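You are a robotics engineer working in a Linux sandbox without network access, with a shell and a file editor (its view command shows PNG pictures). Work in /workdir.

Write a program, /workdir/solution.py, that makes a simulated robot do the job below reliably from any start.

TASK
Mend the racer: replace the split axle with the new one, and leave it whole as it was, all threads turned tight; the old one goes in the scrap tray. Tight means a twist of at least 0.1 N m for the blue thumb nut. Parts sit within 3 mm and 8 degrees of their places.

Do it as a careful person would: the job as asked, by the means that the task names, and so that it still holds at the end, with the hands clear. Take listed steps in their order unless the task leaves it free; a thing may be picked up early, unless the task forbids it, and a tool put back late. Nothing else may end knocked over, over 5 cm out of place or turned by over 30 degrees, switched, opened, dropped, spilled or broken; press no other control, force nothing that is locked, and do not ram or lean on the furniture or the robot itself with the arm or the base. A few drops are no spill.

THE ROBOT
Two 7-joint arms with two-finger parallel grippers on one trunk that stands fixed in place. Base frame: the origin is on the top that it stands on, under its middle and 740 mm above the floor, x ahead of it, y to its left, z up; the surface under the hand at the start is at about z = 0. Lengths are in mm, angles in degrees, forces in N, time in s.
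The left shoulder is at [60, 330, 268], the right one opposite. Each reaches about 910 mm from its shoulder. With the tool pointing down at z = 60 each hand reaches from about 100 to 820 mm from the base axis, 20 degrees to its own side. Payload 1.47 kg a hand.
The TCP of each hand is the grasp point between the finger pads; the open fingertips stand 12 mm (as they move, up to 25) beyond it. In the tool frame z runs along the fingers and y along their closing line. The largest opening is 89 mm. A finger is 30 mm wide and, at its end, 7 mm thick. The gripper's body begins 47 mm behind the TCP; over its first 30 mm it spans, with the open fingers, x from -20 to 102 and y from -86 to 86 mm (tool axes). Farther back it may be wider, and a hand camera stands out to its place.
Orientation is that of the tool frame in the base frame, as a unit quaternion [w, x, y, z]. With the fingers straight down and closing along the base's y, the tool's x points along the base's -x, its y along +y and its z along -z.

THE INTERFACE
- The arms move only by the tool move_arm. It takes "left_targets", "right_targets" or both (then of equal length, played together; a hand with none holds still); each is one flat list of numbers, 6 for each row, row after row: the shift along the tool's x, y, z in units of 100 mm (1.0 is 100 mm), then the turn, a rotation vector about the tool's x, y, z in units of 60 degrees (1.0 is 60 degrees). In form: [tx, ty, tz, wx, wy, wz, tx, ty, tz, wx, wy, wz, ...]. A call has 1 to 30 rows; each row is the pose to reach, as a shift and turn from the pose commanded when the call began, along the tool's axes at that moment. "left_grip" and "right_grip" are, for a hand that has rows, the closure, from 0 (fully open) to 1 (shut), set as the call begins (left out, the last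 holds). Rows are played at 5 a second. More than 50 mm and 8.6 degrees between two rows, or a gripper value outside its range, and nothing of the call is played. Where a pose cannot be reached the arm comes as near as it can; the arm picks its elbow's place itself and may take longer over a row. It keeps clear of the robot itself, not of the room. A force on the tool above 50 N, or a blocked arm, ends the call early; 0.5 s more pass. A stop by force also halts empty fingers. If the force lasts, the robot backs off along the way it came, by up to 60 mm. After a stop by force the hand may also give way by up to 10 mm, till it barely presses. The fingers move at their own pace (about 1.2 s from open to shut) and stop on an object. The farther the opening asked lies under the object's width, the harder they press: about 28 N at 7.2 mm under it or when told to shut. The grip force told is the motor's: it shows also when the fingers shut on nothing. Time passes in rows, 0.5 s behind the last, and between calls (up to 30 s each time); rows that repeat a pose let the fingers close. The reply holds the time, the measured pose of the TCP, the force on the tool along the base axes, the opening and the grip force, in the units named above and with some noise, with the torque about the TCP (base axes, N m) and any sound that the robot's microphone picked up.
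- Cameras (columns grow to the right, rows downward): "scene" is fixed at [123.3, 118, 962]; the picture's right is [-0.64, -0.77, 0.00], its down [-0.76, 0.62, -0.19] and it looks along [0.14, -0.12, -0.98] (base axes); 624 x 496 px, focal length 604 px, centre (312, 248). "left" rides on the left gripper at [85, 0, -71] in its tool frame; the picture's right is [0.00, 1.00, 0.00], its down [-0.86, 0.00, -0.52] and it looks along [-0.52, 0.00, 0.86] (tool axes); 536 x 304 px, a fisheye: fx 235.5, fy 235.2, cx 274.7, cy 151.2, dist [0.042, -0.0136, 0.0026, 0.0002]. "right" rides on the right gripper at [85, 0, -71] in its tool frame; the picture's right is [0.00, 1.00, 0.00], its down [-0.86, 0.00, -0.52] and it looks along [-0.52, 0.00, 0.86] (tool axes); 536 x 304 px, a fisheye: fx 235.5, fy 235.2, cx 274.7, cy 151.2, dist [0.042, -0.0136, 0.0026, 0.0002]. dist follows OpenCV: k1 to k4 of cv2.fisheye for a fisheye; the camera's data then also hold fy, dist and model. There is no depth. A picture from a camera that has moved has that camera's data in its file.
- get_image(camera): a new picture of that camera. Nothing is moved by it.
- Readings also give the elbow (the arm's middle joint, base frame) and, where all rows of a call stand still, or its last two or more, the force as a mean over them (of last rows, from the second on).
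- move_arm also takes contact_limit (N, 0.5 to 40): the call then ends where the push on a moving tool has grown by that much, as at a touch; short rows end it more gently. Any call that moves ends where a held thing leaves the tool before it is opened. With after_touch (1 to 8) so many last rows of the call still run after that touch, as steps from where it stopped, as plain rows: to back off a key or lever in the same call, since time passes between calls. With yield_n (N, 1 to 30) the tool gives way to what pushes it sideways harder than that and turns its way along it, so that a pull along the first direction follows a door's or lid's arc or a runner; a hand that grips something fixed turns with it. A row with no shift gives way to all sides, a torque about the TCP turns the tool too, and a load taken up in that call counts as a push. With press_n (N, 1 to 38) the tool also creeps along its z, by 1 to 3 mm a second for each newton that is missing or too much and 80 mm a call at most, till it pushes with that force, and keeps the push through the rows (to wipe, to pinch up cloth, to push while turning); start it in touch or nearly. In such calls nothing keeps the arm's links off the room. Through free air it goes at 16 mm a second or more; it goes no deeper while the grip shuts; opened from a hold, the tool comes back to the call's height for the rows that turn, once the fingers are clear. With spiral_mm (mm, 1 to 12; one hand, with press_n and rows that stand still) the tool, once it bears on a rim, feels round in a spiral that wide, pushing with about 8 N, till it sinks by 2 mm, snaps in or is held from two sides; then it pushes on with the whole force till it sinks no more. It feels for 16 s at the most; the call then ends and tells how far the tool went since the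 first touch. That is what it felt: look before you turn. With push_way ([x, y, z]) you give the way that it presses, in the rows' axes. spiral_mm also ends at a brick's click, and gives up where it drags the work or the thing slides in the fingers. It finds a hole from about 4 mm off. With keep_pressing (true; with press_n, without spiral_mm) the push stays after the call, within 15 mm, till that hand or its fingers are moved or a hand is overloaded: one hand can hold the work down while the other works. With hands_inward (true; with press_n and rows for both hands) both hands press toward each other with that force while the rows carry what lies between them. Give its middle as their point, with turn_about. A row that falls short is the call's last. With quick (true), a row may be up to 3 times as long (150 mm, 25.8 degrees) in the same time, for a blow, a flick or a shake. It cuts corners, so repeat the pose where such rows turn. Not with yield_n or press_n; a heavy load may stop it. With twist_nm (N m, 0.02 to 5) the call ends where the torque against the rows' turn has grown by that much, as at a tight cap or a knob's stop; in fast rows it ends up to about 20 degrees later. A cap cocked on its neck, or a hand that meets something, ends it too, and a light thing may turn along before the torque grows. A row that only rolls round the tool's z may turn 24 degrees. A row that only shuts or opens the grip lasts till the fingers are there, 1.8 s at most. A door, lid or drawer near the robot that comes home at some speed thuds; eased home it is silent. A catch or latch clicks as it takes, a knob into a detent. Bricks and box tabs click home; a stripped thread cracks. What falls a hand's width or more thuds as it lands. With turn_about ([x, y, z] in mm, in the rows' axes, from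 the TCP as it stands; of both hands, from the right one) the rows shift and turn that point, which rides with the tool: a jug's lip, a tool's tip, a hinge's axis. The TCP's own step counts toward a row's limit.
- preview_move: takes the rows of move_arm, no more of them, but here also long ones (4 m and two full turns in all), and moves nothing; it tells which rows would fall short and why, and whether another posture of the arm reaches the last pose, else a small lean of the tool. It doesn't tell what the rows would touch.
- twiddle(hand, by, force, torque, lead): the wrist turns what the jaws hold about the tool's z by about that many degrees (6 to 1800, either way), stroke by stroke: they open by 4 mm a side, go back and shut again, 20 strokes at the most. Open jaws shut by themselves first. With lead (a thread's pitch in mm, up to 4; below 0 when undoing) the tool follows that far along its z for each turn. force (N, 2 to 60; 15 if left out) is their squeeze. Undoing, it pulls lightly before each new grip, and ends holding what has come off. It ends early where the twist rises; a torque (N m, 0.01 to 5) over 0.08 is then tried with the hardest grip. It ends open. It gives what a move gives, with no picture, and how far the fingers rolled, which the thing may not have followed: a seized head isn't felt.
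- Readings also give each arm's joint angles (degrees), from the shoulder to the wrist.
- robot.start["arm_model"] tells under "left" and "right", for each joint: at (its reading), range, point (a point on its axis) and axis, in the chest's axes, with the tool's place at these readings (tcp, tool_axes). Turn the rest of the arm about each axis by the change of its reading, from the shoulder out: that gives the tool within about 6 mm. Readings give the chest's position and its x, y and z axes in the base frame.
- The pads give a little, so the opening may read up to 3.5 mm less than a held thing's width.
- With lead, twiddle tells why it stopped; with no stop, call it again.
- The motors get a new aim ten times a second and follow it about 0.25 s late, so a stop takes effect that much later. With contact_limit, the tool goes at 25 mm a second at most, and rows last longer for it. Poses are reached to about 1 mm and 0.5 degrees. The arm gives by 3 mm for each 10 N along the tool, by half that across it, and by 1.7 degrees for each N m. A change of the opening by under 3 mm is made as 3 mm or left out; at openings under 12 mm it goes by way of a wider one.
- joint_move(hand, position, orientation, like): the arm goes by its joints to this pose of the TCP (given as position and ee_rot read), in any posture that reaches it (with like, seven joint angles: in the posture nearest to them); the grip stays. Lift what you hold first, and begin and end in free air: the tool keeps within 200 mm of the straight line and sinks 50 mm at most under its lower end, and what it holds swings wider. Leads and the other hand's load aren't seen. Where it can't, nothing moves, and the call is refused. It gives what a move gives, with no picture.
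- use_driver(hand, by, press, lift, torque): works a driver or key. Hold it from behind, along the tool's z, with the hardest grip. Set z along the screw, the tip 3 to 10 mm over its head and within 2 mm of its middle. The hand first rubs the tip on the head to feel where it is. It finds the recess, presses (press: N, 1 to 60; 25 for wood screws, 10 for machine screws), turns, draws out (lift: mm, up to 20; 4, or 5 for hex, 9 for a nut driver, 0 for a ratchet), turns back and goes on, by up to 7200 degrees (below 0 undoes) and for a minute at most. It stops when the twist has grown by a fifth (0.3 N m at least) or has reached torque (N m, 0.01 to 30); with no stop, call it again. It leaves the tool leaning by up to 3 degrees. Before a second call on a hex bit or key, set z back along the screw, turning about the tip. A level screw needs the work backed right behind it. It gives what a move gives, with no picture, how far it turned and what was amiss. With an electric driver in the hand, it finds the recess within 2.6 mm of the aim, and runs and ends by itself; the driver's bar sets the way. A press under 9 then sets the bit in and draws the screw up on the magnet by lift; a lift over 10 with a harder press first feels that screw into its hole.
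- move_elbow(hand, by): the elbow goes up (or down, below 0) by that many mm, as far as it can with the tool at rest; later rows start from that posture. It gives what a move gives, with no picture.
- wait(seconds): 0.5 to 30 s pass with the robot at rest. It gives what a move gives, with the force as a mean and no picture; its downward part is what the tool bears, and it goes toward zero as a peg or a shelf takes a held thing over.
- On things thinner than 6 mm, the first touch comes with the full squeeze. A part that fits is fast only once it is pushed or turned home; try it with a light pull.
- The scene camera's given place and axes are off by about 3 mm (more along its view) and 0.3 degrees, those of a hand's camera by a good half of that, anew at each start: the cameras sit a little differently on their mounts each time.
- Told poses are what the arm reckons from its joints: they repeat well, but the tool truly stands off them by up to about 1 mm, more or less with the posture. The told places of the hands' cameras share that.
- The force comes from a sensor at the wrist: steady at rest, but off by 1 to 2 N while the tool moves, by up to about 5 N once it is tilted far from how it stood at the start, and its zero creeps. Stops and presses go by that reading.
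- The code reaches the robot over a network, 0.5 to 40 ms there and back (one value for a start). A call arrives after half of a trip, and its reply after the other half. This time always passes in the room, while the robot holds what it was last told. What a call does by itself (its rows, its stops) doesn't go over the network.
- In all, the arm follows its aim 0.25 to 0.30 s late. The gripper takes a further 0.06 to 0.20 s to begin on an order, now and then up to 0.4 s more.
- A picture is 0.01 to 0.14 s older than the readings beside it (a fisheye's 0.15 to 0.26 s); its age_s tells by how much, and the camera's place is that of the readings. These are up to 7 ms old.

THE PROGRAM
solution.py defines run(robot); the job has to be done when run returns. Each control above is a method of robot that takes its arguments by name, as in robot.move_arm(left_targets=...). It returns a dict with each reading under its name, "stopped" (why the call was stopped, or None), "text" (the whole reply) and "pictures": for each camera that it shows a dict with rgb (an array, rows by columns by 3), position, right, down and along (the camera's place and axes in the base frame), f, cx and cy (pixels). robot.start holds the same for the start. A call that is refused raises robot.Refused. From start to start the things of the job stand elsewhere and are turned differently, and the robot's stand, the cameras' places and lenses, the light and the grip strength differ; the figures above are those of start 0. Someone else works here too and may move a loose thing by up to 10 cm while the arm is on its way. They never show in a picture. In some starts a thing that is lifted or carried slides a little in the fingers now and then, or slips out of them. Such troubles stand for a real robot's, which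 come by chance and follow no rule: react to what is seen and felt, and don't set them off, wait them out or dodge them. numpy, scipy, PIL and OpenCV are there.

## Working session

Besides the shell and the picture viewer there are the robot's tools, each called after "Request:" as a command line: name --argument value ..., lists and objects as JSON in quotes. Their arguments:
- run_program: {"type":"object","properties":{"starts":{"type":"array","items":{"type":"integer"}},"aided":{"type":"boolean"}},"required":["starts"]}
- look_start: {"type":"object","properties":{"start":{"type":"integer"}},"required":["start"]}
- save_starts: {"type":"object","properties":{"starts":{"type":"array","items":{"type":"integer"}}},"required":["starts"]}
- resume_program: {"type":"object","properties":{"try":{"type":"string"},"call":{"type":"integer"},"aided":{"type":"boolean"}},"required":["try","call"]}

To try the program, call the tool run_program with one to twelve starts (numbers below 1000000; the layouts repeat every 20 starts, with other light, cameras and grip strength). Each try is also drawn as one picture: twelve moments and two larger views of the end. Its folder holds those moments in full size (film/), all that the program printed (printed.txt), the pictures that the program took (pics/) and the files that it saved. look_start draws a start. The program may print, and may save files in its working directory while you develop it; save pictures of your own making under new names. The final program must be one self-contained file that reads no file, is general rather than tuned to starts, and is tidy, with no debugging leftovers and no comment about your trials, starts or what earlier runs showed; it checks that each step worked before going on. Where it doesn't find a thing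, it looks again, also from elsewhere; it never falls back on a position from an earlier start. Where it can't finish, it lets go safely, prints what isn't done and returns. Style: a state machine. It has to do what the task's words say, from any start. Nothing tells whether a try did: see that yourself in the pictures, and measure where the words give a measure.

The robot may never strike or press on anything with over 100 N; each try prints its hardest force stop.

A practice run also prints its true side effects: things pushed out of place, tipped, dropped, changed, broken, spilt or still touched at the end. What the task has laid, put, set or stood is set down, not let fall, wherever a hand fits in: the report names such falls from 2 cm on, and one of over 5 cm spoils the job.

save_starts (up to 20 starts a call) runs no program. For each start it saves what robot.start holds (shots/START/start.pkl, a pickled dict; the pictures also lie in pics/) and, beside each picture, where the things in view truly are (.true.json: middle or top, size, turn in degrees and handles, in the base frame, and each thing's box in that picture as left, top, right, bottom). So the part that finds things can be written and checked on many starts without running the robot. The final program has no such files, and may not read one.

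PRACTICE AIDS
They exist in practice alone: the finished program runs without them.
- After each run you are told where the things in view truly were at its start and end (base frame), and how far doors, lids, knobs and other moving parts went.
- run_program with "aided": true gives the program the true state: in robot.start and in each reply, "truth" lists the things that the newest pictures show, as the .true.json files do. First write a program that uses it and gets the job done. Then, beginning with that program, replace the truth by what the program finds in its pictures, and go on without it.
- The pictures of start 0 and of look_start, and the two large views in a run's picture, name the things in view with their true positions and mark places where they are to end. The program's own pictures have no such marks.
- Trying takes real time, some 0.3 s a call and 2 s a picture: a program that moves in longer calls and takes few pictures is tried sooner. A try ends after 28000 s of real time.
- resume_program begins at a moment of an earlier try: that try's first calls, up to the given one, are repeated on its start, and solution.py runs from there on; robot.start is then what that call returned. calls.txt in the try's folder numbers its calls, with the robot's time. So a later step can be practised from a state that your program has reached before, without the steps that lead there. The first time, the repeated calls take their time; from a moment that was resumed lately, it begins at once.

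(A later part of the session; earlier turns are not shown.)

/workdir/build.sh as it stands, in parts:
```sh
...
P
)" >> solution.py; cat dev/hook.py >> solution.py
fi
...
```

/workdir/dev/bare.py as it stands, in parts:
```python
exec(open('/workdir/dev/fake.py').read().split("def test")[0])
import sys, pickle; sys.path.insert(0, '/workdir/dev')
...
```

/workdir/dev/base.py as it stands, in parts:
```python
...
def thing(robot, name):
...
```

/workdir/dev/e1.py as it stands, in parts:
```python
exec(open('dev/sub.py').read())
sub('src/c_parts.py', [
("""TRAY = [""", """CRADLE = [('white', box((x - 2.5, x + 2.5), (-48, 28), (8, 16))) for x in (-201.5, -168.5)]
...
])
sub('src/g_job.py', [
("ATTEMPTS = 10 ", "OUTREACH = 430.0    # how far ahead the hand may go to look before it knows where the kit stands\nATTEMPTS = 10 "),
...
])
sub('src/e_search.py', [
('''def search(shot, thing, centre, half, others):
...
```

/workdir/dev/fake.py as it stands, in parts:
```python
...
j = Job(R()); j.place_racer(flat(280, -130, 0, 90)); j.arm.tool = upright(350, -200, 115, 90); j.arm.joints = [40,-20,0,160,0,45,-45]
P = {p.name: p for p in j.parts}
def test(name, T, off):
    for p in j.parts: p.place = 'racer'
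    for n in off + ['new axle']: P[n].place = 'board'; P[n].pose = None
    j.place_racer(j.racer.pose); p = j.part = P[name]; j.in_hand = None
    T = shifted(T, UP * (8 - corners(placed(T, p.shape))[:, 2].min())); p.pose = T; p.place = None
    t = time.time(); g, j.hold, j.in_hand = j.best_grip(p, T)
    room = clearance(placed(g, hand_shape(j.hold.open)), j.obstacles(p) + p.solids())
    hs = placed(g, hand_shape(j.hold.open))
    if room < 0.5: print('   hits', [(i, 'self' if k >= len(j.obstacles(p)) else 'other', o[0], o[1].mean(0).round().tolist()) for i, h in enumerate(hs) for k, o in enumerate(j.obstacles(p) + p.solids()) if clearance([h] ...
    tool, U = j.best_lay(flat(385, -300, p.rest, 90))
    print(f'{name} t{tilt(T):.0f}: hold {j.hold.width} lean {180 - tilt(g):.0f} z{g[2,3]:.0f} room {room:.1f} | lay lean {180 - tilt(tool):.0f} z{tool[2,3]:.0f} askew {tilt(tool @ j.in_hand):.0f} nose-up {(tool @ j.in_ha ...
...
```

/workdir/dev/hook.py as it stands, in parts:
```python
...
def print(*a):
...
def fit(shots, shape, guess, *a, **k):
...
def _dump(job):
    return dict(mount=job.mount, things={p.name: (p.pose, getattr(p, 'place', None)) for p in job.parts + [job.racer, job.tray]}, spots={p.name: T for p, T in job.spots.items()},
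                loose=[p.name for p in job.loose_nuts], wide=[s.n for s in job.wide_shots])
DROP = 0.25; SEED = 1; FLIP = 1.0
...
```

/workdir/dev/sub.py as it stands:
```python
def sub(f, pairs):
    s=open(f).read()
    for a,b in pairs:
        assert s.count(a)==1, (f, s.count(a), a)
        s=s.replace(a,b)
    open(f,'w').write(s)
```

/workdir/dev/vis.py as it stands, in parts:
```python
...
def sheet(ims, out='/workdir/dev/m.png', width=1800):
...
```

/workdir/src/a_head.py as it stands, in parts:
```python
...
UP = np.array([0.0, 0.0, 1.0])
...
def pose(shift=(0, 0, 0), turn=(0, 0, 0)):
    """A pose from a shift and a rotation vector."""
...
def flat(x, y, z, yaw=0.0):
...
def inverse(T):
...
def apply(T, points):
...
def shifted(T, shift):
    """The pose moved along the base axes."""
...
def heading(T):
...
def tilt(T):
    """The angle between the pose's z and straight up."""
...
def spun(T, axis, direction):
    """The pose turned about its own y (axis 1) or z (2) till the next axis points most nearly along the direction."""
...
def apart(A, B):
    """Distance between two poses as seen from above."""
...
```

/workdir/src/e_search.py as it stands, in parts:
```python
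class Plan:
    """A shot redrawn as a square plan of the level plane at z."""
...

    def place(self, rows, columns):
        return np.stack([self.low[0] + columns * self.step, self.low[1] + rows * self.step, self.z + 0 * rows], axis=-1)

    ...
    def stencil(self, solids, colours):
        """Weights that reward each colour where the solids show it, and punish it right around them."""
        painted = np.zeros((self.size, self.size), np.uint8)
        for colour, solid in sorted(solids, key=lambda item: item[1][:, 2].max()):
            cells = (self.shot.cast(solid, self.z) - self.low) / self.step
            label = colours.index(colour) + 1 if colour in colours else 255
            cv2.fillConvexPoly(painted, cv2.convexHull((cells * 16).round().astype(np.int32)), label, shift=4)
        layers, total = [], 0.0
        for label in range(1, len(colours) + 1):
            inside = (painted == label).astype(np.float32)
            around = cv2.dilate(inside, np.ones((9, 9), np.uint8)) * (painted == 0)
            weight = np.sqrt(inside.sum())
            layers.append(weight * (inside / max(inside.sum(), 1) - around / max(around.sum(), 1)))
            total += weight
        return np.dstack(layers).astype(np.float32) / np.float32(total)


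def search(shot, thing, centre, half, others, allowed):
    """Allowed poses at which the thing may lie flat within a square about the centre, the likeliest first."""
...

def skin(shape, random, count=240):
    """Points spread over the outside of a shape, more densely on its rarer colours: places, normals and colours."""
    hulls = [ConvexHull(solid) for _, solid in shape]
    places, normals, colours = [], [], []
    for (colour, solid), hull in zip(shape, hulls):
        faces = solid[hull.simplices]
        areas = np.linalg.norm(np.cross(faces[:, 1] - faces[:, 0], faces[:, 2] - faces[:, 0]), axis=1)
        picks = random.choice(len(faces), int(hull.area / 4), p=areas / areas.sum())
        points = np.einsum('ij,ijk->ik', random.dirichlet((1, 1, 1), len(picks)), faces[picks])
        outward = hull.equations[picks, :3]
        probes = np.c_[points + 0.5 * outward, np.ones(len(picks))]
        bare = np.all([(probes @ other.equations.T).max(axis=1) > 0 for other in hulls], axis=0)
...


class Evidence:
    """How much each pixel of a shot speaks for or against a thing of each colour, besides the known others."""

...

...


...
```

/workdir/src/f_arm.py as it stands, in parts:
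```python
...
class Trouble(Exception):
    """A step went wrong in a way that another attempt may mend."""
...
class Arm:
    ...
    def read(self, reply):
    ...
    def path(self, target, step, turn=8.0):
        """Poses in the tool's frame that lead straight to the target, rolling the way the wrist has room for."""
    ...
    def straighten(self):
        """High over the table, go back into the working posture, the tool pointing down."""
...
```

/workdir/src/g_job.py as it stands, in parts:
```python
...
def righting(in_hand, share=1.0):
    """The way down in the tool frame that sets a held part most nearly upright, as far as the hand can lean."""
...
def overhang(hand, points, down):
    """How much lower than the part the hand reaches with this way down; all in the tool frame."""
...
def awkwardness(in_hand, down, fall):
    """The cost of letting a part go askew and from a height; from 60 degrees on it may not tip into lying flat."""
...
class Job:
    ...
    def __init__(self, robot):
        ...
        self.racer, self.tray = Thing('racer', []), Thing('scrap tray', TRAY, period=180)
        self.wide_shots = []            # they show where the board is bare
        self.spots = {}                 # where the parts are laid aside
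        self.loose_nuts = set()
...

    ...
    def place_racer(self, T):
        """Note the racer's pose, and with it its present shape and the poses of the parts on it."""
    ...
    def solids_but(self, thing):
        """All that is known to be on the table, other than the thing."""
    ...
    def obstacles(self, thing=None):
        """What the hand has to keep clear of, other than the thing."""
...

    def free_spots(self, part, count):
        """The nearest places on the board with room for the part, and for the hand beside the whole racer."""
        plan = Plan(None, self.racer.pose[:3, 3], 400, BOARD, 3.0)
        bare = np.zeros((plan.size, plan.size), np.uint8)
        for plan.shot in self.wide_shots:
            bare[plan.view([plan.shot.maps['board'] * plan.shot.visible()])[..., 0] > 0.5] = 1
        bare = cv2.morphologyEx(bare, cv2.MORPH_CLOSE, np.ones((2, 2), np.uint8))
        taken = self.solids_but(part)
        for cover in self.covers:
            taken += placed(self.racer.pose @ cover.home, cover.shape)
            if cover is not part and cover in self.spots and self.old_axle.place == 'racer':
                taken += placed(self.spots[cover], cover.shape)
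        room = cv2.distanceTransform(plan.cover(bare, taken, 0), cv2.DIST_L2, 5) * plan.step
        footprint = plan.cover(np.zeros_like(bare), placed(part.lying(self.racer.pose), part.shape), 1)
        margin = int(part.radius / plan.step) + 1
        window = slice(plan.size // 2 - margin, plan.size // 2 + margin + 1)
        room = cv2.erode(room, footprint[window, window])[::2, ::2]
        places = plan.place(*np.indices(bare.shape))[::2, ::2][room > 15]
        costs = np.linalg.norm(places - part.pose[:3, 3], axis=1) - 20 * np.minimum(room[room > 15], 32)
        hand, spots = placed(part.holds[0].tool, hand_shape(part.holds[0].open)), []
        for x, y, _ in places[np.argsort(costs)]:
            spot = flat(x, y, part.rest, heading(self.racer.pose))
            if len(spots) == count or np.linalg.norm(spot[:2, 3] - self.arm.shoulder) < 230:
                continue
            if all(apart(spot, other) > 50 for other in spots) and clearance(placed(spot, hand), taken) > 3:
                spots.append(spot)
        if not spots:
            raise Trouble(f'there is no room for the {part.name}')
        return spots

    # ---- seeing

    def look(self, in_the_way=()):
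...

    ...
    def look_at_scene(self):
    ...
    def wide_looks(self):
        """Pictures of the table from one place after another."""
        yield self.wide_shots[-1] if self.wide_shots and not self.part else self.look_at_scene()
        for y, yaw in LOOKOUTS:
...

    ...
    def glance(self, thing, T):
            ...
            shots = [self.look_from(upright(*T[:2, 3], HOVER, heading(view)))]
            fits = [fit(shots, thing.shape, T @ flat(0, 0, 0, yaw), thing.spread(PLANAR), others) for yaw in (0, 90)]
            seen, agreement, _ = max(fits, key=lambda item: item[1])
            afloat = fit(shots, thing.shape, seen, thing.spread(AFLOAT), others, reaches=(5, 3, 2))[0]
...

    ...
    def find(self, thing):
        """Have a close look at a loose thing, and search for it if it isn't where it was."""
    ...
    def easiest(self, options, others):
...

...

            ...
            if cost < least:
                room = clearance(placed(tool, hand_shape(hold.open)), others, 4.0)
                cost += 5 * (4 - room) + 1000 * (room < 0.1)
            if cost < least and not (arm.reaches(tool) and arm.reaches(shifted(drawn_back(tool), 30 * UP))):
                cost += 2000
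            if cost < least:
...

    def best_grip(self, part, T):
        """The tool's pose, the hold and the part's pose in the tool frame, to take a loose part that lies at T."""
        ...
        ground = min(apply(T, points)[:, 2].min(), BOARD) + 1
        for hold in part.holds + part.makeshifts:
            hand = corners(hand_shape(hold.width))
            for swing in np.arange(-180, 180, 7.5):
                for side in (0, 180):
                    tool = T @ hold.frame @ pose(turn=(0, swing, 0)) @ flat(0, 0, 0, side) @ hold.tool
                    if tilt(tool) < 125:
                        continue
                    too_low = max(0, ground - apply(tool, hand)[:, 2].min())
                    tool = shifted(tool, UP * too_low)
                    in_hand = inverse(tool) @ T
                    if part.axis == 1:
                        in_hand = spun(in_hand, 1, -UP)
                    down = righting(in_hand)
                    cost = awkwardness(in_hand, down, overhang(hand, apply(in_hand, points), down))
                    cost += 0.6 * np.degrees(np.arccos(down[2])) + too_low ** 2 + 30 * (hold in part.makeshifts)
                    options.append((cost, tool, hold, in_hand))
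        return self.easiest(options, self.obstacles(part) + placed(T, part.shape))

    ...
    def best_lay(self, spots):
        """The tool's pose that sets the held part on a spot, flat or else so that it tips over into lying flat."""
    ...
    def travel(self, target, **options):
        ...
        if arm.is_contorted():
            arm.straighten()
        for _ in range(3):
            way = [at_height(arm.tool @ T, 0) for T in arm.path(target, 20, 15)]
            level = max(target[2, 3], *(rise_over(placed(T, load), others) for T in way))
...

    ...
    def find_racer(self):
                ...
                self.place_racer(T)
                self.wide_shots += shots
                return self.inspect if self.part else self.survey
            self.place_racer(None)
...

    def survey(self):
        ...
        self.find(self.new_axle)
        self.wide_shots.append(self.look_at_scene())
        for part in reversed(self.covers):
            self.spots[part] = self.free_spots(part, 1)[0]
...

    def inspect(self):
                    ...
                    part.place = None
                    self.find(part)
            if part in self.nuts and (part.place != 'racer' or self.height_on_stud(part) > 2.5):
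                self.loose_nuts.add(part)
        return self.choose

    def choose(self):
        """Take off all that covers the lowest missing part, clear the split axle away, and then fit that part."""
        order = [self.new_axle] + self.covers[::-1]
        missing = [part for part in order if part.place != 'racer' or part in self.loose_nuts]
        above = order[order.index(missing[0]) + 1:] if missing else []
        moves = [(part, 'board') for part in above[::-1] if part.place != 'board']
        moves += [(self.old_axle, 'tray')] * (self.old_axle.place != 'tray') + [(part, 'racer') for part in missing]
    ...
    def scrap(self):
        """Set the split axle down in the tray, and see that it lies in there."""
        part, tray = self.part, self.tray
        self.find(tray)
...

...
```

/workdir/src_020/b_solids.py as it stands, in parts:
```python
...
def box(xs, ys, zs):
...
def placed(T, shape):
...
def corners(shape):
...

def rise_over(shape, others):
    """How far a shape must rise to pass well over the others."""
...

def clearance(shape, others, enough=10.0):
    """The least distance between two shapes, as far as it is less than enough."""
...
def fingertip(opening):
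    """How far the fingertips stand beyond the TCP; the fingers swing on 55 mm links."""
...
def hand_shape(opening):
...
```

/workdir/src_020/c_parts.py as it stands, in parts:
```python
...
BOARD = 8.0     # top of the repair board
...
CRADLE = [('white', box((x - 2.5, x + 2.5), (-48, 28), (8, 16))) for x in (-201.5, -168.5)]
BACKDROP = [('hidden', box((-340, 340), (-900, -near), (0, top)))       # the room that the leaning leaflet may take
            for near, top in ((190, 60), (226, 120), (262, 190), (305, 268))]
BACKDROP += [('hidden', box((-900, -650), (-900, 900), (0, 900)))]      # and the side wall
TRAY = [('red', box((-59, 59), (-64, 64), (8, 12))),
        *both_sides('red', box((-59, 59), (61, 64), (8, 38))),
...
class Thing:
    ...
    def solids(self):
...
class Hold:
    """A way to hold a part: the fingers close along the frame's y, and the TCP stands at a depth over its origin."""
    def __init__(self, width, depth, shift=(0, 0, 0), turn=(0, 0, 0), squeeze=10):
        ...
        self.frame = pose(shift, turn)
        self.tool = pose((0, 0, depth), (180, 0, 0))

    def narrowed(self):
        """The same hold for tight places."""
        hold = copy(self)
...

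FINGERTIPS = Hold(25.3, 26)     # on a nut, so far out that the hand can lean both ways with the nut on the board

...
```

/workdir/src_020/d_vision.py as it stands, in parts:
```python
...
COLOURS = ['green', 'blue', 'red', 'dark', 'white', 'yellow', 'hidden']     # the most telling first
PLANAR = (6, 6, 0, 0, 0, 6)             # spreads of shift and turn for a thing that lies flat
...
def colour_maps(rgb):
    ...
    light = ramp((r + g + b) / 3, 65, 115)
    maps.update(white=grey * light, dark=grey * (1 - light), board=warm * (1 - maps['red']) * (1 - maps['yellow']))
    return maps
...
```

View /workdir/dev/m.png

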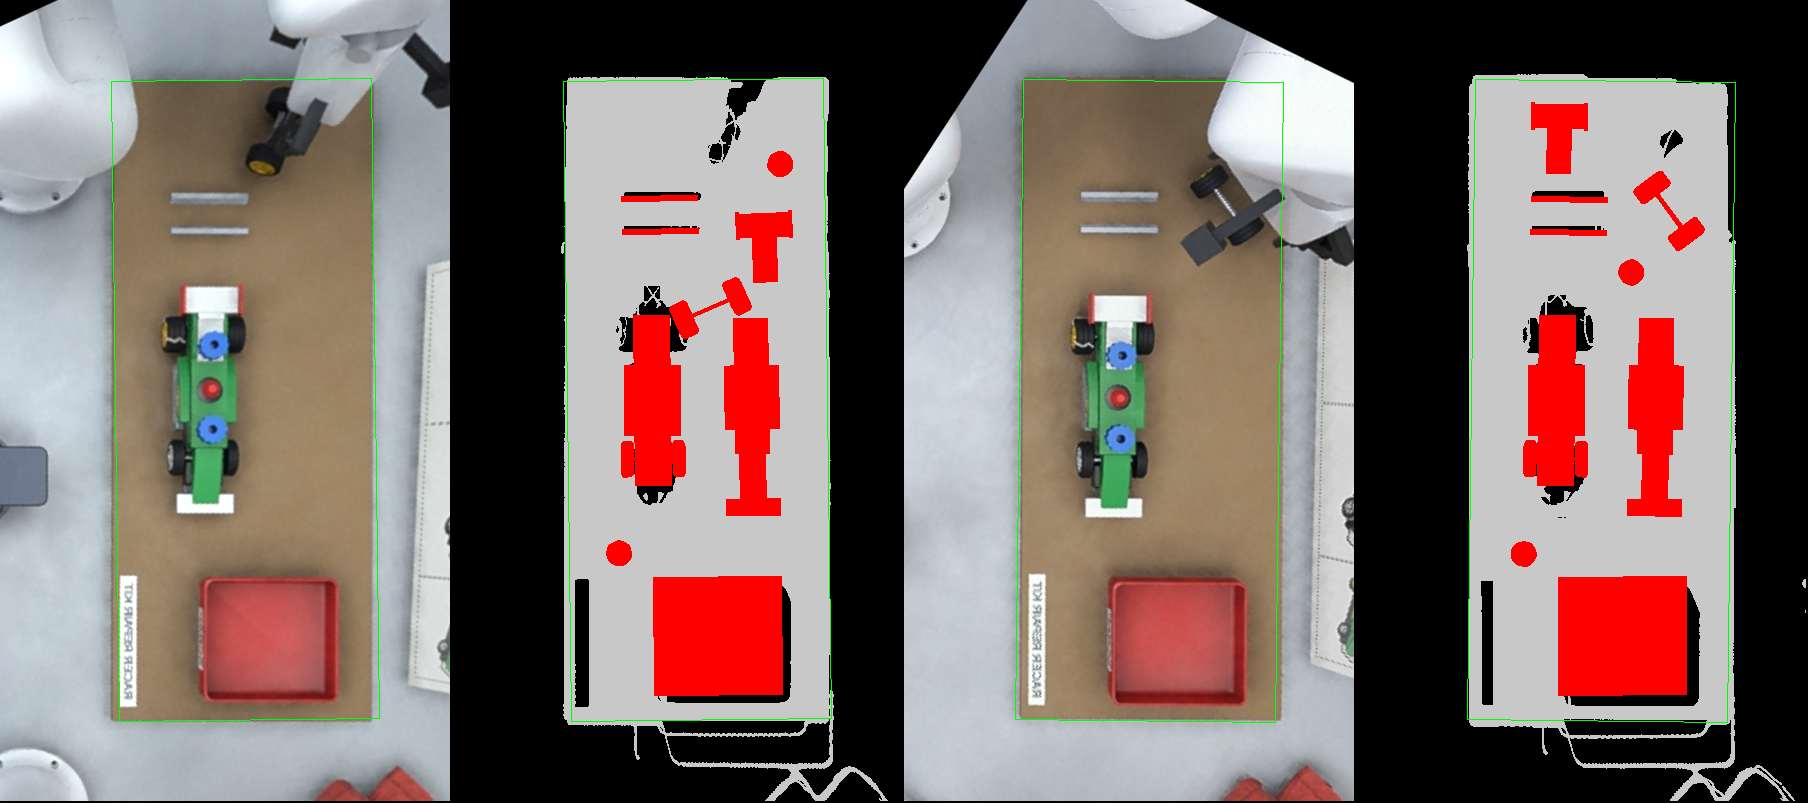

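```bash
cd /workdir && grep -n "wide_shots\|'board'\]\|board=" src/*.py dev/hook.py && python - <<'P'
import sys; sys.path.insert(0,'dev')
from sub import sub
sub('src/c_parts.py', [
("""BACKDROP = [('hidden', box((-340, 340), (-900, -near), (0, top)))       # the room that the leaning leaflet may take
            for near, top in ((190, 60), (226, 120), (262, 190), (305, 268))]
BACKDROP += [('hidden', box((-900, -650), (-900, 900), (0, 900)))]      # and the side wall
""", """BOARD_TOP = [('hidden', box((-318, 318), (-173, 83), (BOARD,)))]
BACKDROP = [('hidden', np.vstack([box((-340, 340), (-900, -190 - 0.6 * z), (z,)) for z in layer]))
            for layer in ((0, 60), (60, 120), (120, 190), (190, 268))]  # the room that the leaning leaflet may take
BACKDROP += [('hidden', box((-900, -650), (-900, 900), (0, 900)))]      # and the side wall
"""),
("""        self.tool = pose((0, 0, depth), (180, 0, 0))

""", """        self.tool = pose((0, 0, depth), (180, 0, 0))
        self.swings = np.arange(-180, 180, 7.5)         # of the hand about that y

"""),
('''FINGERTIPS = Hold(''', '''def pinches(part, T):
    """More holds for a part that lies at T: from above, wherever two spots of it face each other."""
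    points = apply(T, surface(part.shape)[0])
    centre, holds = points.mean(axis=0), []
    for yaw, along in product(range(0, 180, 15), range(-40, 41, 10)):
        frame = flat(*centre, yaw) @ pose((along, 0, 0))
        between = apply(inverse(frame), points)
        between = between[np.abs(between[:, 0]) < 14]
        if len(between) < 50:
            continue
        first, second = (between[y > y.max() - 0.7].mean(axis=0) for y in (-between[:, 1], between[:, 1]))
        width, (_, y, z) = np.ptp(between[:, 1]), (first + second) / 2
        if 11 < width < 76 and np.linalg.norm(second - first) < 1.13 * width:
            hold = Hold(width, fingertip(width) - abs(second[2] - first[2]) / 2 - 6)
            hold.frame, hold.swings = inverse(T) @ frame @ pose((0, y, z)), (0,)
            holds += [hold, hold.narrowed()]
    return holds


FINGERTIPS = Hold('''),
])
sub('src/b_solids.py', [
('''def rise_over(''', '''def surface(shape):
    """Points spread evenly over the outside of a shape: places, normals and colours."""
    random, hulls = np.random.default_rng(0), [ConvexHull(solid) for _, solid in shape]
    places, normals, colours = [], [], []
    for (colour, solid), hull in zip(shape, hulls):
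        faces = solid[hull.simplices]
        areas = np.linalg.norm(np.cross(faces[:, 1] - faces[:, 0], faces[:, 2] - faces[:, 0]), axis=1)
        picks = random.choice(len(faces), int(hull.area), p=areas / areas.sum())
        points = np.einsum('ij,ijk->ik', random.dirichlet((1, 1, 1), len(picks)), faces[picks])
        outward = hull.equations[picks, :3]
        probes = np.c_[points + 0.5 * outward, np.ones(len(picks))]
        bare = np.all([(probes @ other.equations.T).max(axis=1) > 0 for other in hulls], axis=0)
        places.append(points[bare])
        normals.append(outward[bare])
        colours += [colour] * bare.sum()
    return np.vstack(places), np.vstack(normals), colours


def rise_over('''),
])
s = open('src/e_search.py').read()
a = s.index('def skin('); b = s.index('class Evidence')
s = s[:a] + '''def skin(shape, random, count=240):
    """A sample of a shape's surface, denser on its rarer colours."""
    places, normals, colours = surface(shape)
    colours = np.array([COLOURS.index(colour) for colour in colours])
    odds = np.bincount(colours)[colours] ** -0.6
    picks = random.choice(len(colours), count, replace=False, p=odds / odds.sum())
    return places[picks], normals[picks], colours[picks]


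''' + s[b:]
open('src/e_search.py', 'w').write(s)
sub('src/d_vision.py', [("maps.update(white=grey * light, dark=grey * (1 - light), board=warm * (1 - maps['red']) * (1 - maps['yellow']))", "maps.update(white=grey * light, dark=grey * (1 - light))")])
s = open('src/g_job.py').read()
a = s.index('    def free_spots('); b = s.index('    # ---- seeing')
s = s[:a] + '''    def free_spots(self, part, count):
        """The nearest places on the board with room for the part, and for the hand beside the whole racer."""
        racer, taken = self.racer.pose, self.solids_but(part)
        for cover in self.covers:
            taken += placed(racer @ cover.home, cover.shape)
            if cover is not part and cover in self.spots and self.old_axle.place == 'racer':
                taken += placed(self.spots[cover], cover.shape)
        plan = Plan(None, racer[:3, 3], 400, BOARD, 3.0)
        bare = plan.cover(plan.cover(plan.blank(), placed(racer, BOARD_TOP), 1), taken, 0)
        room = cv2.distanceTransform(bare, cv2.DIST_L2, 5) * plan.step
        places = plan.place(*np.indices(bare.shape))[::2, ::2]
        window = slice(plan.size // 2 - int(part.radius / plan.step) - 1, int(part.radius / plan.step) - plan.size // 2)
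        options = []
        for turn in (0, 90):
            lying = part.lying(racer) @ flat(0, 0, 0, turn)
            footprint = plan.cover(plan.blank(), placed(lying, part.shape), 1)[window, window]
            margins = cv2.erode(room, footprint)[::2, ::2]
            for (x, y, _), margin in zip(places[margins > 8], margins[margins > 8]):
                spot = flat(x, y, part.rest, heading(lying))
                options.append((apart(spot, part.pose) - 20 * min(margin, 32) + 3 * turn, spot))
        hand, spots = placed(part.holds[0].tool, hand_shape(part.holds[0].open)), []
        taken += placed(racer, BACKDROP)
        for _, spot in sorted(options, key=lambda option: option[0]):
            if len(spots) == count or np.linalg.norm(spot[:2, 3] - self.arm.shoulder) < 230:
                continue
            if all(apart(spot, other) > 50 for other in spots) and clearance(placed(spot, hand), taken) > 3:
                spots.append(spot)
        if not spots:
            raise Trouble(f'there is no room for the {part.name}')
        return spots

''' + s[b:]
open('src/g_job.py', 'w').write(s)
sub('src/e_search.py', [
('''    def place(self, rows, columns):''', '''    def blank(self):
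        return np.zeros((self.size, self.size), np.uint8)

    def place(self, rows, columns):'''),
("painted = np.zeros((self.size, self.size), np.uint8)", "painted = self.blank()"),
])
sub('src/g_job.py', [
("        self.wide_shots = []            # they show where the board is bare\n", "        self.overview = None            # the picture in which the racer was found\n"),
("yield self.wide_shots[-1] if self.wide_shots and not self.part else self.look_at_scene()", "yield self.overview if self.overview and not self.part else self.look_at_scene()"),
("                self.wide_shots += shots\n", "                self.overview = shot\n"),
("        self.wide_shots.append(self.look_at_scene())\n", ""),
("""            fits = [fit(shots, thing.shape, T @ flat(0, 0, 0, yaw), thing.spread(PLANAR), others) for yaw in (0, 90)]
""", """            guesses = [U for _, U in search(shots[0], thing, T[:3, 3], 50, others, self.is_in_range)]
            fits = [fit(shots, thing.shape, U, thing.spread(PLANAR), others) for U in [T] + guesses]
"""),
("""                room = clearance(placed(tool, hand_shape(hold.open)), others, 4.0)
                cost += 5 * (4 - room) + 1000 * (room < 0.1)
""", """                room = np.array([clearance([solid], others, 4.0) for solid in placed(tool, hand_shape(hold.open))])
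                cost += 5 * (4 - room.min()) + 1000 * np.sqrt(np.sum(room < 0.1))
"""),
("cost += 2000", "cost += 3000"),
("""        for hold in part.holds + part.makeshifts:
            hand = corners(hand_shape(hold.width))
            for swing in np.arange(-180, 180, 7.5):
                for side in (0, 180):
                    tool = T @ hold.frame @ pose(turn=(0, swing, 0)) @ flat(0, 0, 0, side) @ hold.tool
                    if tilt(tool) < 125:
                        continue
                    too_low = max(0, ground - apply(tool, hand)[:, 2].min())
                    tool = shifted(tool, UP * too_low)
                    in_hand = inverse(tool) @ T
                    if part.axis == 1:
                        in_hand = spun(in_hand, 1, -UP)
                    down = righting(in_hand)
                    cost = awkwardness(in_hand, down, overhang(hand, apply(in_hand, points), down))
                    cost += 0.6 * np.degrees(np.arccos(down[2])) + too_low ** 2 + 30 * (hold in part.makeshifts)
                    options.append((cost, tool, hold, in_hand))
""", """        last_resorts = [] if part.place else pinches(part, T)
        for hold in part.holds + part.makeshifts + last_resorts:
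            hand = corners(hand_shape(hold.width))
            doubt = 30 * (hold not in part.holds) + 200 * (hold in last_resorts)
            for swing, side in product(hold.swings, (0, 180)):
                tool = T @ hold.frame @ pose(turn=(0, swing, 0)) @ flat(0, 0, 0, side) @ hold.tool
                if tilt(tool) < 125:
                    continue
                too_low = max(0, ground - apply(tool, hand)[:, 2].min())
                tool = shifted(tool, UP * too_low)
                in_hand = inverse(tool) @ T
                if part.axis == 1:
                    in_hand = spun(in_hand, 1, -UP)
                down = righting(in_hand)
                cost = awkwardness(in_hand, down, overhang(hand, apply(in_hand, points), down))
                cost += 0.6 * np.degrees(np.arccos(down[2])) + too_low ** 2 + doubt + abs(in_hand[0, 3]) * (doubt > 30)
                options.append((cost, tool, hold, in_hand))
"""),
('''        """Set the split axle down in the tray, and see that it lies in there."""
''', '''        """Set the split axle down in the tray."""
'''),
('''        self.find(part)
        self.find(tray)
        if apart(part.pose, tray.pose) > 50:
            part.place = None
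        return self.inspect
''', '''        self.find(part)
        return self.check_tray

    def check_tray(self):
        """See whether the split axle lies within the tray's walls."""
        part, tray = self.part, self.tray
        self.find(tray)
        spread = np.abs(apply(inverse(tray.pose), corners(part.solids()))).max(axis=0)
        part.place = 'tray' if np.all(spread < corners(tray.shape).max(axis=0) + (2, 2, 60)) else None
        return self.inspect
'''),
("""                arm.straighten()
                return self.lay_aside
""", """                arm.straighten()
                return self.scrap if self.goal == 'tray' else self.lay_aside
"""),
("""            self.find(part)
        return self.inspect

    def finish""", """            self.find(part)
        return self.check_tray if self.goal == 'tray' and part.place != 'racer' else self.inspect

    def finish"""),
])
sub('dev/hook.py', [("wide=[s.n for s in job.wide_shots])", "wide=[])")])
P
awk 'length>120' src/*.py
```

```text
src/d_vision.py:45:    maps.update(white=grey * light, dark=grey * (1 - light), board=warm * (1 - maps['red']) * (1 - maps['yellow']))
src/g_job.py:56:        self.wide_shots = []            # they show where the board is bare
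src/g_job.py:130:        for plan.shot in self.wide_shots:
src/g_job.py:131:            bare[plan.view([plan.shot.maps['board'] * plan.shot.visible()])[..., 0] > 0.5] = 1
src/g_job.py:178:        yield self.wide_shots[-1] if self.wide_shots and not self.part else self.look_at_scene()
src/g_job.py:461:                self.wide_shots += shots
src/g_job.py:470:        self.wide_shots.append(self.look_at_scene())
src/g_job.py:502:        moves = [(part, 'board') for part in above[::-1] if part.place != 'board']
dev/hook.py:52:                loose=[p.name for p in job.loose_nuts], wide=[s.n for s in job.wide_shots])
```

```bash
cd /workdir && python - <<'P'
import sys; sys.path.insert(0,'dev')
from sub import sub
sub('src/g_job.py', [
("""            guesses = [U for _, U in search(shots[0], thing, T[:3, 3], 50, others, self.is_in_range)]
            fits = [fit(shots, thing.shape, U, thing.spread(PLANAR), others) for U in [T] + guesses]
""", """            nearby = [U for _, U in search(shots[0], thing, T[:3, 3], 50, others, self.is_in_range)]
            fits = [fit(shots, thing.shape, U, thing.spread(PLANAR), others) for U in [T, T @ flat(0, 0, 0, 90), *nearby]]
"""),
("""        window = slice(plan.size // 2 - int(part.radius / plan.step) - 1, int(part.radius / plan.step) - plan.size // 2)
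""", """        border = plan.size // 2 - int(part.radius / plan.step) - 1
"""),
("[window, window]", "[border:-border, border:-border]"),
])
sub('src/g_job.py', [("""            fits = [fit(shots, thing.shape, U, thing.spread(PLANAR), others) for U in [T, T @ flat(0, 0, 0, 90), *nearby]]
""", """            guesses = [T, T @ flat(0, 0, 0, 90), *nearby]
            fits = [fit(shots, thing.shape, guess, thing.spread(PLANAR), others) for guess in guesses]
""")])
sub('dev/fake.py', [("j.best_lay(flat(385, -300, p.rest, 90))", "j.best_lay([flat(385, -300, p.rest, 90)])")])
P
cat > dev/mc.py <<'P'
exec(open('/workdir/dev/fake.py').read().split("def test")[0])
rng = np.random.default_rng(1)
top = ['front nut', 'rear nut', 'wing']
for name, off, turns in (('body', top + ['body'], ((0,0,0), (143,0,0), (-143,0,0), (90,0,0))), ('wing', top, ((0,0,0), (180,0,0), (90,0,0))), ('rear nut', top[:2], ((0,0,0), (90,0,0))), ('split axle', top + ['body', 'split axle'], ((0,0,0),))):
  for turn in turns:
    for p in j.parts: p.place = 'racer'
    for n in off + ['new axle']: P[n].place = 'board'; P[n].pose = None
    j.place_racer(j.racer.pose); p = j.part = P[name]; j.in_hand = None
    bad = []; n = 0; ask = []; pin = 0; t = time.time()
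    while n < 20:
        T = flat(280 + rng.uniform(-90, 140), -130 + rng.uniform(-150, 100), 0, 90 + rng.normal(0, 20)) @ pose(turn=turn)
        T = shifted(T, UP * (8 - corners(placed(T, p.shape))[:, 2].min())); p.pose = T; p.place = None
        c = clearance(p.solids(), j.solids_but(p), 60)
        if c < 0.5 or c > 59: continue
        n += 1
        g, j.hold, ih = j.best_grip(p, T)
        room = clearance(placed(g, hand_shape(j.hold.open)), j.obstacles(p) + p.solids())
        pin += j.hold not in p.holds + p.makeshifts
        if room < 0.1: bad.append(round(c))
        else: ask.append(round(np.degrees(np.arccos(-righting(ih) @ ih[:3, 2] * (1 - 1e-9)))))
    print(name, turn, 'no grip', len(bad), sorted(bad), 'pinches', pin, 'askew', sorted(ask)[::3], f'{(time.time() - t) / 20:.1f}s')
P
python dev/mc.py
```

```text
body (0, 0, 0) no grip 0 [] pinches 0 askew [0, 0, 0, 0, 0, 0, 0] 0.1s
body (143, 0, 0) no grip 0 [] pinches 16 askew [50, 63, 64, 64, 64, 65, 83] 0.2s
body (-143, 0, 0) no grip 0 [] pinches 16 askew [50, 50, 64, 64, 64, 65, 66] 0.2s
body (90, 0, 0) no grip 0 [] pinches 0 askew [50, 50, 50, 50, 50, 50, 50] 0.1s
wing (0, 0, 0) no grip 0 [] pinches 0 askew [0, 0, 0, 0, 0, 0, 0] 0.1s
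wing (180, 0, 0) no grip 0 [] pinches 0 askew [61, 61, 61, 68, 76, 76, 90] 0.2s
wing (90, 0, 0) no grip 0 [] pinches 0 askew [0, 0, 0, 0, 0, 0, 35] 0.1s
rear nut (0, 0, 0) no grip 0 [] pinches 0 askew [0, 0, 0, 0, 0, 0, 0] 0.2s
rear nut (90, 0, 0) no grip 0 [] pinches 0 askew [0, 0, 0, 0, 0, 8, 35] 0.3s
split axle (0, 0, 0) no grip 0 [] pinches 0 askew [0, 0, 0, 0, 0, 0, 0] 0.1s
```

```bash
cd /workdir && cat > dev/spots.py <<'P'
exec(open('/workdir/dev/fake.py').read().split("def test")[0])
import json, glob, re, sys; sys.path.insert(0, '/workdir/dev')
import vis
ims = []
for s in range(20):
    tr = None
    for run in sorted(glob.glob('/workdir/runs/0*_start*')):
        if int(run.split('start')[1]) % 20 != s or not __import__('os').path.exists(run + '/log.txt'): continue
        l = [x for x in open(run + '/log.txt') if 'SHOT' in x and 'new(' in x and 'chassis(' in x and 'tray(' in x]
        if l: tr = l[0]; break
    g = lambda n: [int(v) for v in re.search(n + r'\((-?\d+), (-?\d+), (-?\d+)\)y(-?\d+)', tr).groups()]
    for p in j.parts: p.place = 'racer'
    j.new_axle.place = 'board'; j.spots = {}
    c, a, t = g('chassis'), g('new'), g('tray')
    j.place_racer(flat(c[0], c[1], 0, 90)); j.new_axle.pose = flat(a[0], a[1], j.new_axle.rest, a[3]); j.tray.pose = flat(t[0], t[1], 0, 90)
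    out = []; t0 = time.time()
    for p in reversed(j.covers):
        j.spots[p] = j.free_spots(p, 1)[0]; T = j.spots[p]
        out.append(f"{p.name.split()[0]}({T[0,3]-c[0]:.0f},{T[1,3]-c[1]:.0f},h{heading(T):.0f})")
    t0 = time.time() - t0
    for p in j.covers: p.place = 'board'; p.pose = j.spots[p]
    j.place_racer(j.racer.pose)
    plan = Plan(None, j.racer.pose[:3, 3] + (45, 0, 0), 340, BOARD, 2.0)
    im = plan.cover(plan.blank(), placed(j.racer.pose, BOARD_TOP), 120); plan.cover(im, j.solids_but(None), 255)
    ims.append(np.dstack([im] * 3)[:, 95:245])
    j.old_axle.place = 'tray'; j.old_axle.pose = flat(t[0], t[1], 30, 90); j.place_racer(j.racer.pose)
    n = []
    for p in j.covers + [j.new_axle]:
        try: n.append(len(j.free_spots(p, 6)))
        except Trouble: n.append(0)
    print(s, c[:2], 'axle', (a[0] - c[0], a[1] - c[1], a[3]), *out, n, f'{t0:.1f}s')
vis.sheet(ims, width=1530)
P
python dev/spots.py
```

```text
0 [280, -30] axle (44, -260, -57) body(99,-3,h90) wing(111,-177,h90) rear(-39,153,h90) front(-45,207,h90) [6, 6, 6, 2, 6] 0.1s
1 [230, -80] axle (13, -243, -139) body(99,-3,h90) wing(111,-177,h90) rear(-39,153,h90) front(-45,207,h90) [6, 6, 6, 2, 6] 0.1s
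2 [230, -180] axle (69, -240, 49) body(99,-3,h90) wing(117,-177,h90) rear(63,-123,h90) front(-39,153,h90) [6, 6, 6, 2, 6] 0.1s
3 [280, -130] axle (82, -254, 142) body(99,-3,h90) wing(105,-171,h90) rear(-39,153,h90) front(-45,207,h90) [6, 6, 6, 2, 6] 0.1s
4 [230, -80] axle (37, -274, 171) body(99,-3,h90) wing(111,-177,h90) rear(-39,153,h90) front(-45,207,h90) [6, 6, 6, 2, 6] 0.1s
5 [280, -130] axle (31, -262, -135) body(99,-3,h90) wing(111,-177,h90) rear(-39,153,h90) front(-45,207,h90) [6, 6, 6, 2, 6] 0.1s
6 [230, -80] axle (85, -242, 86) body(99,-3,h90) wing(111,-177,h90) rear(-39,153,h90) front(-45,207,h90) [6, 6, 6, 2, 6] 0.1s
7 [230, -80] axle (-2, -279, -138) body(99,-3,h90) wing(111,-177,h90) rear(-39,153,h90) front(-45,207,h90) [6, 6, 6, 2, 6] 0.1s
8 [280, -30] axle (10, -185, -90) body(99,-3,h90) wing(111,-177,h90) rear(9,-249,h90) front(-39,153,h90) [6, 6, 6, 3, 6] 0.1s
9 [280, -130] axle (-5, -283, 126) body(99,-3,h90) wing(111,-177,h90) rear(-39,153,h90) front(-45,207,h90) [6, 6, 6, 2, 6] 0.1s
10 [230, -80] axle (53, -272, -121) body(99,-3,h90) wing(111,-177,h90) rear(-39,153,h90) front(-45,207,h90) [6, 6, 6, 2, 6] 0.1s
11 [230, -80] axle (-10, -215, -4) body(99,-3,h90) wing(111,-177,h90) rear(-39,153,h90) front(-45,207,h90) [6, 6, 6, 3, 6] 0.1s
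12 [230, -80] axle (10, -185, -90) body(99,-3,h90) wing(111,-177,h90) rear(-39,153,h90) front(-45,207,h90) [6, 6, 6, 3, 6] 0.1s
13 [230, -80] axle (12, -243, 177) body(99,-3,h90) wing(111,-177,h90) rear(-39,153,h90) front(-45,207,h90) [6, 6, 6, 2, 6] 0.1s
14 [230, -80] axle (10, -185, -90) body(99,-3,h90) wing(111,-177,h90) rear(-39,153,h90) front(-45,207,h90) [6, 6, 6, 3, 6] 0.1s
15 [280, -30] axle (36, -262, 92) body(99,-3,h90) wing(111,-177,h90) rear(-39,153,h90) front(-45,207,h90) [6, 6, 6, 2, 6] 0.1s
16 [230, -130] axle (6, -281, -146) body(99,-3,h90) wing(111,-177,h90) rear(-39,153,h90) front(-45,207,h90) [6, 6, 6, 2, 6] 0.1s
17 [230, -80] axle (38, -281, 45) body(99,-3,h90) wing(111,-177,h90) rear(-39,153,h90) front(-45,207,h90) [6, 6, 6, 2, 6] 0.1s
18 [230, -80] axle (71, -261, 20) body(99,-3,h90) wing(117,-177,h90) rear(63,-123,h90) front(-39,153,h90) [6, 6, 6, 2, 6] 0.1s
19 [230, -80] axle (10, -185, -90) body(99,-3,h90) wing(111,-177,h90) rear(-39,153,h90) front(-45,207,h90) [6, 6, 6, 3, 6] 0.1s
```

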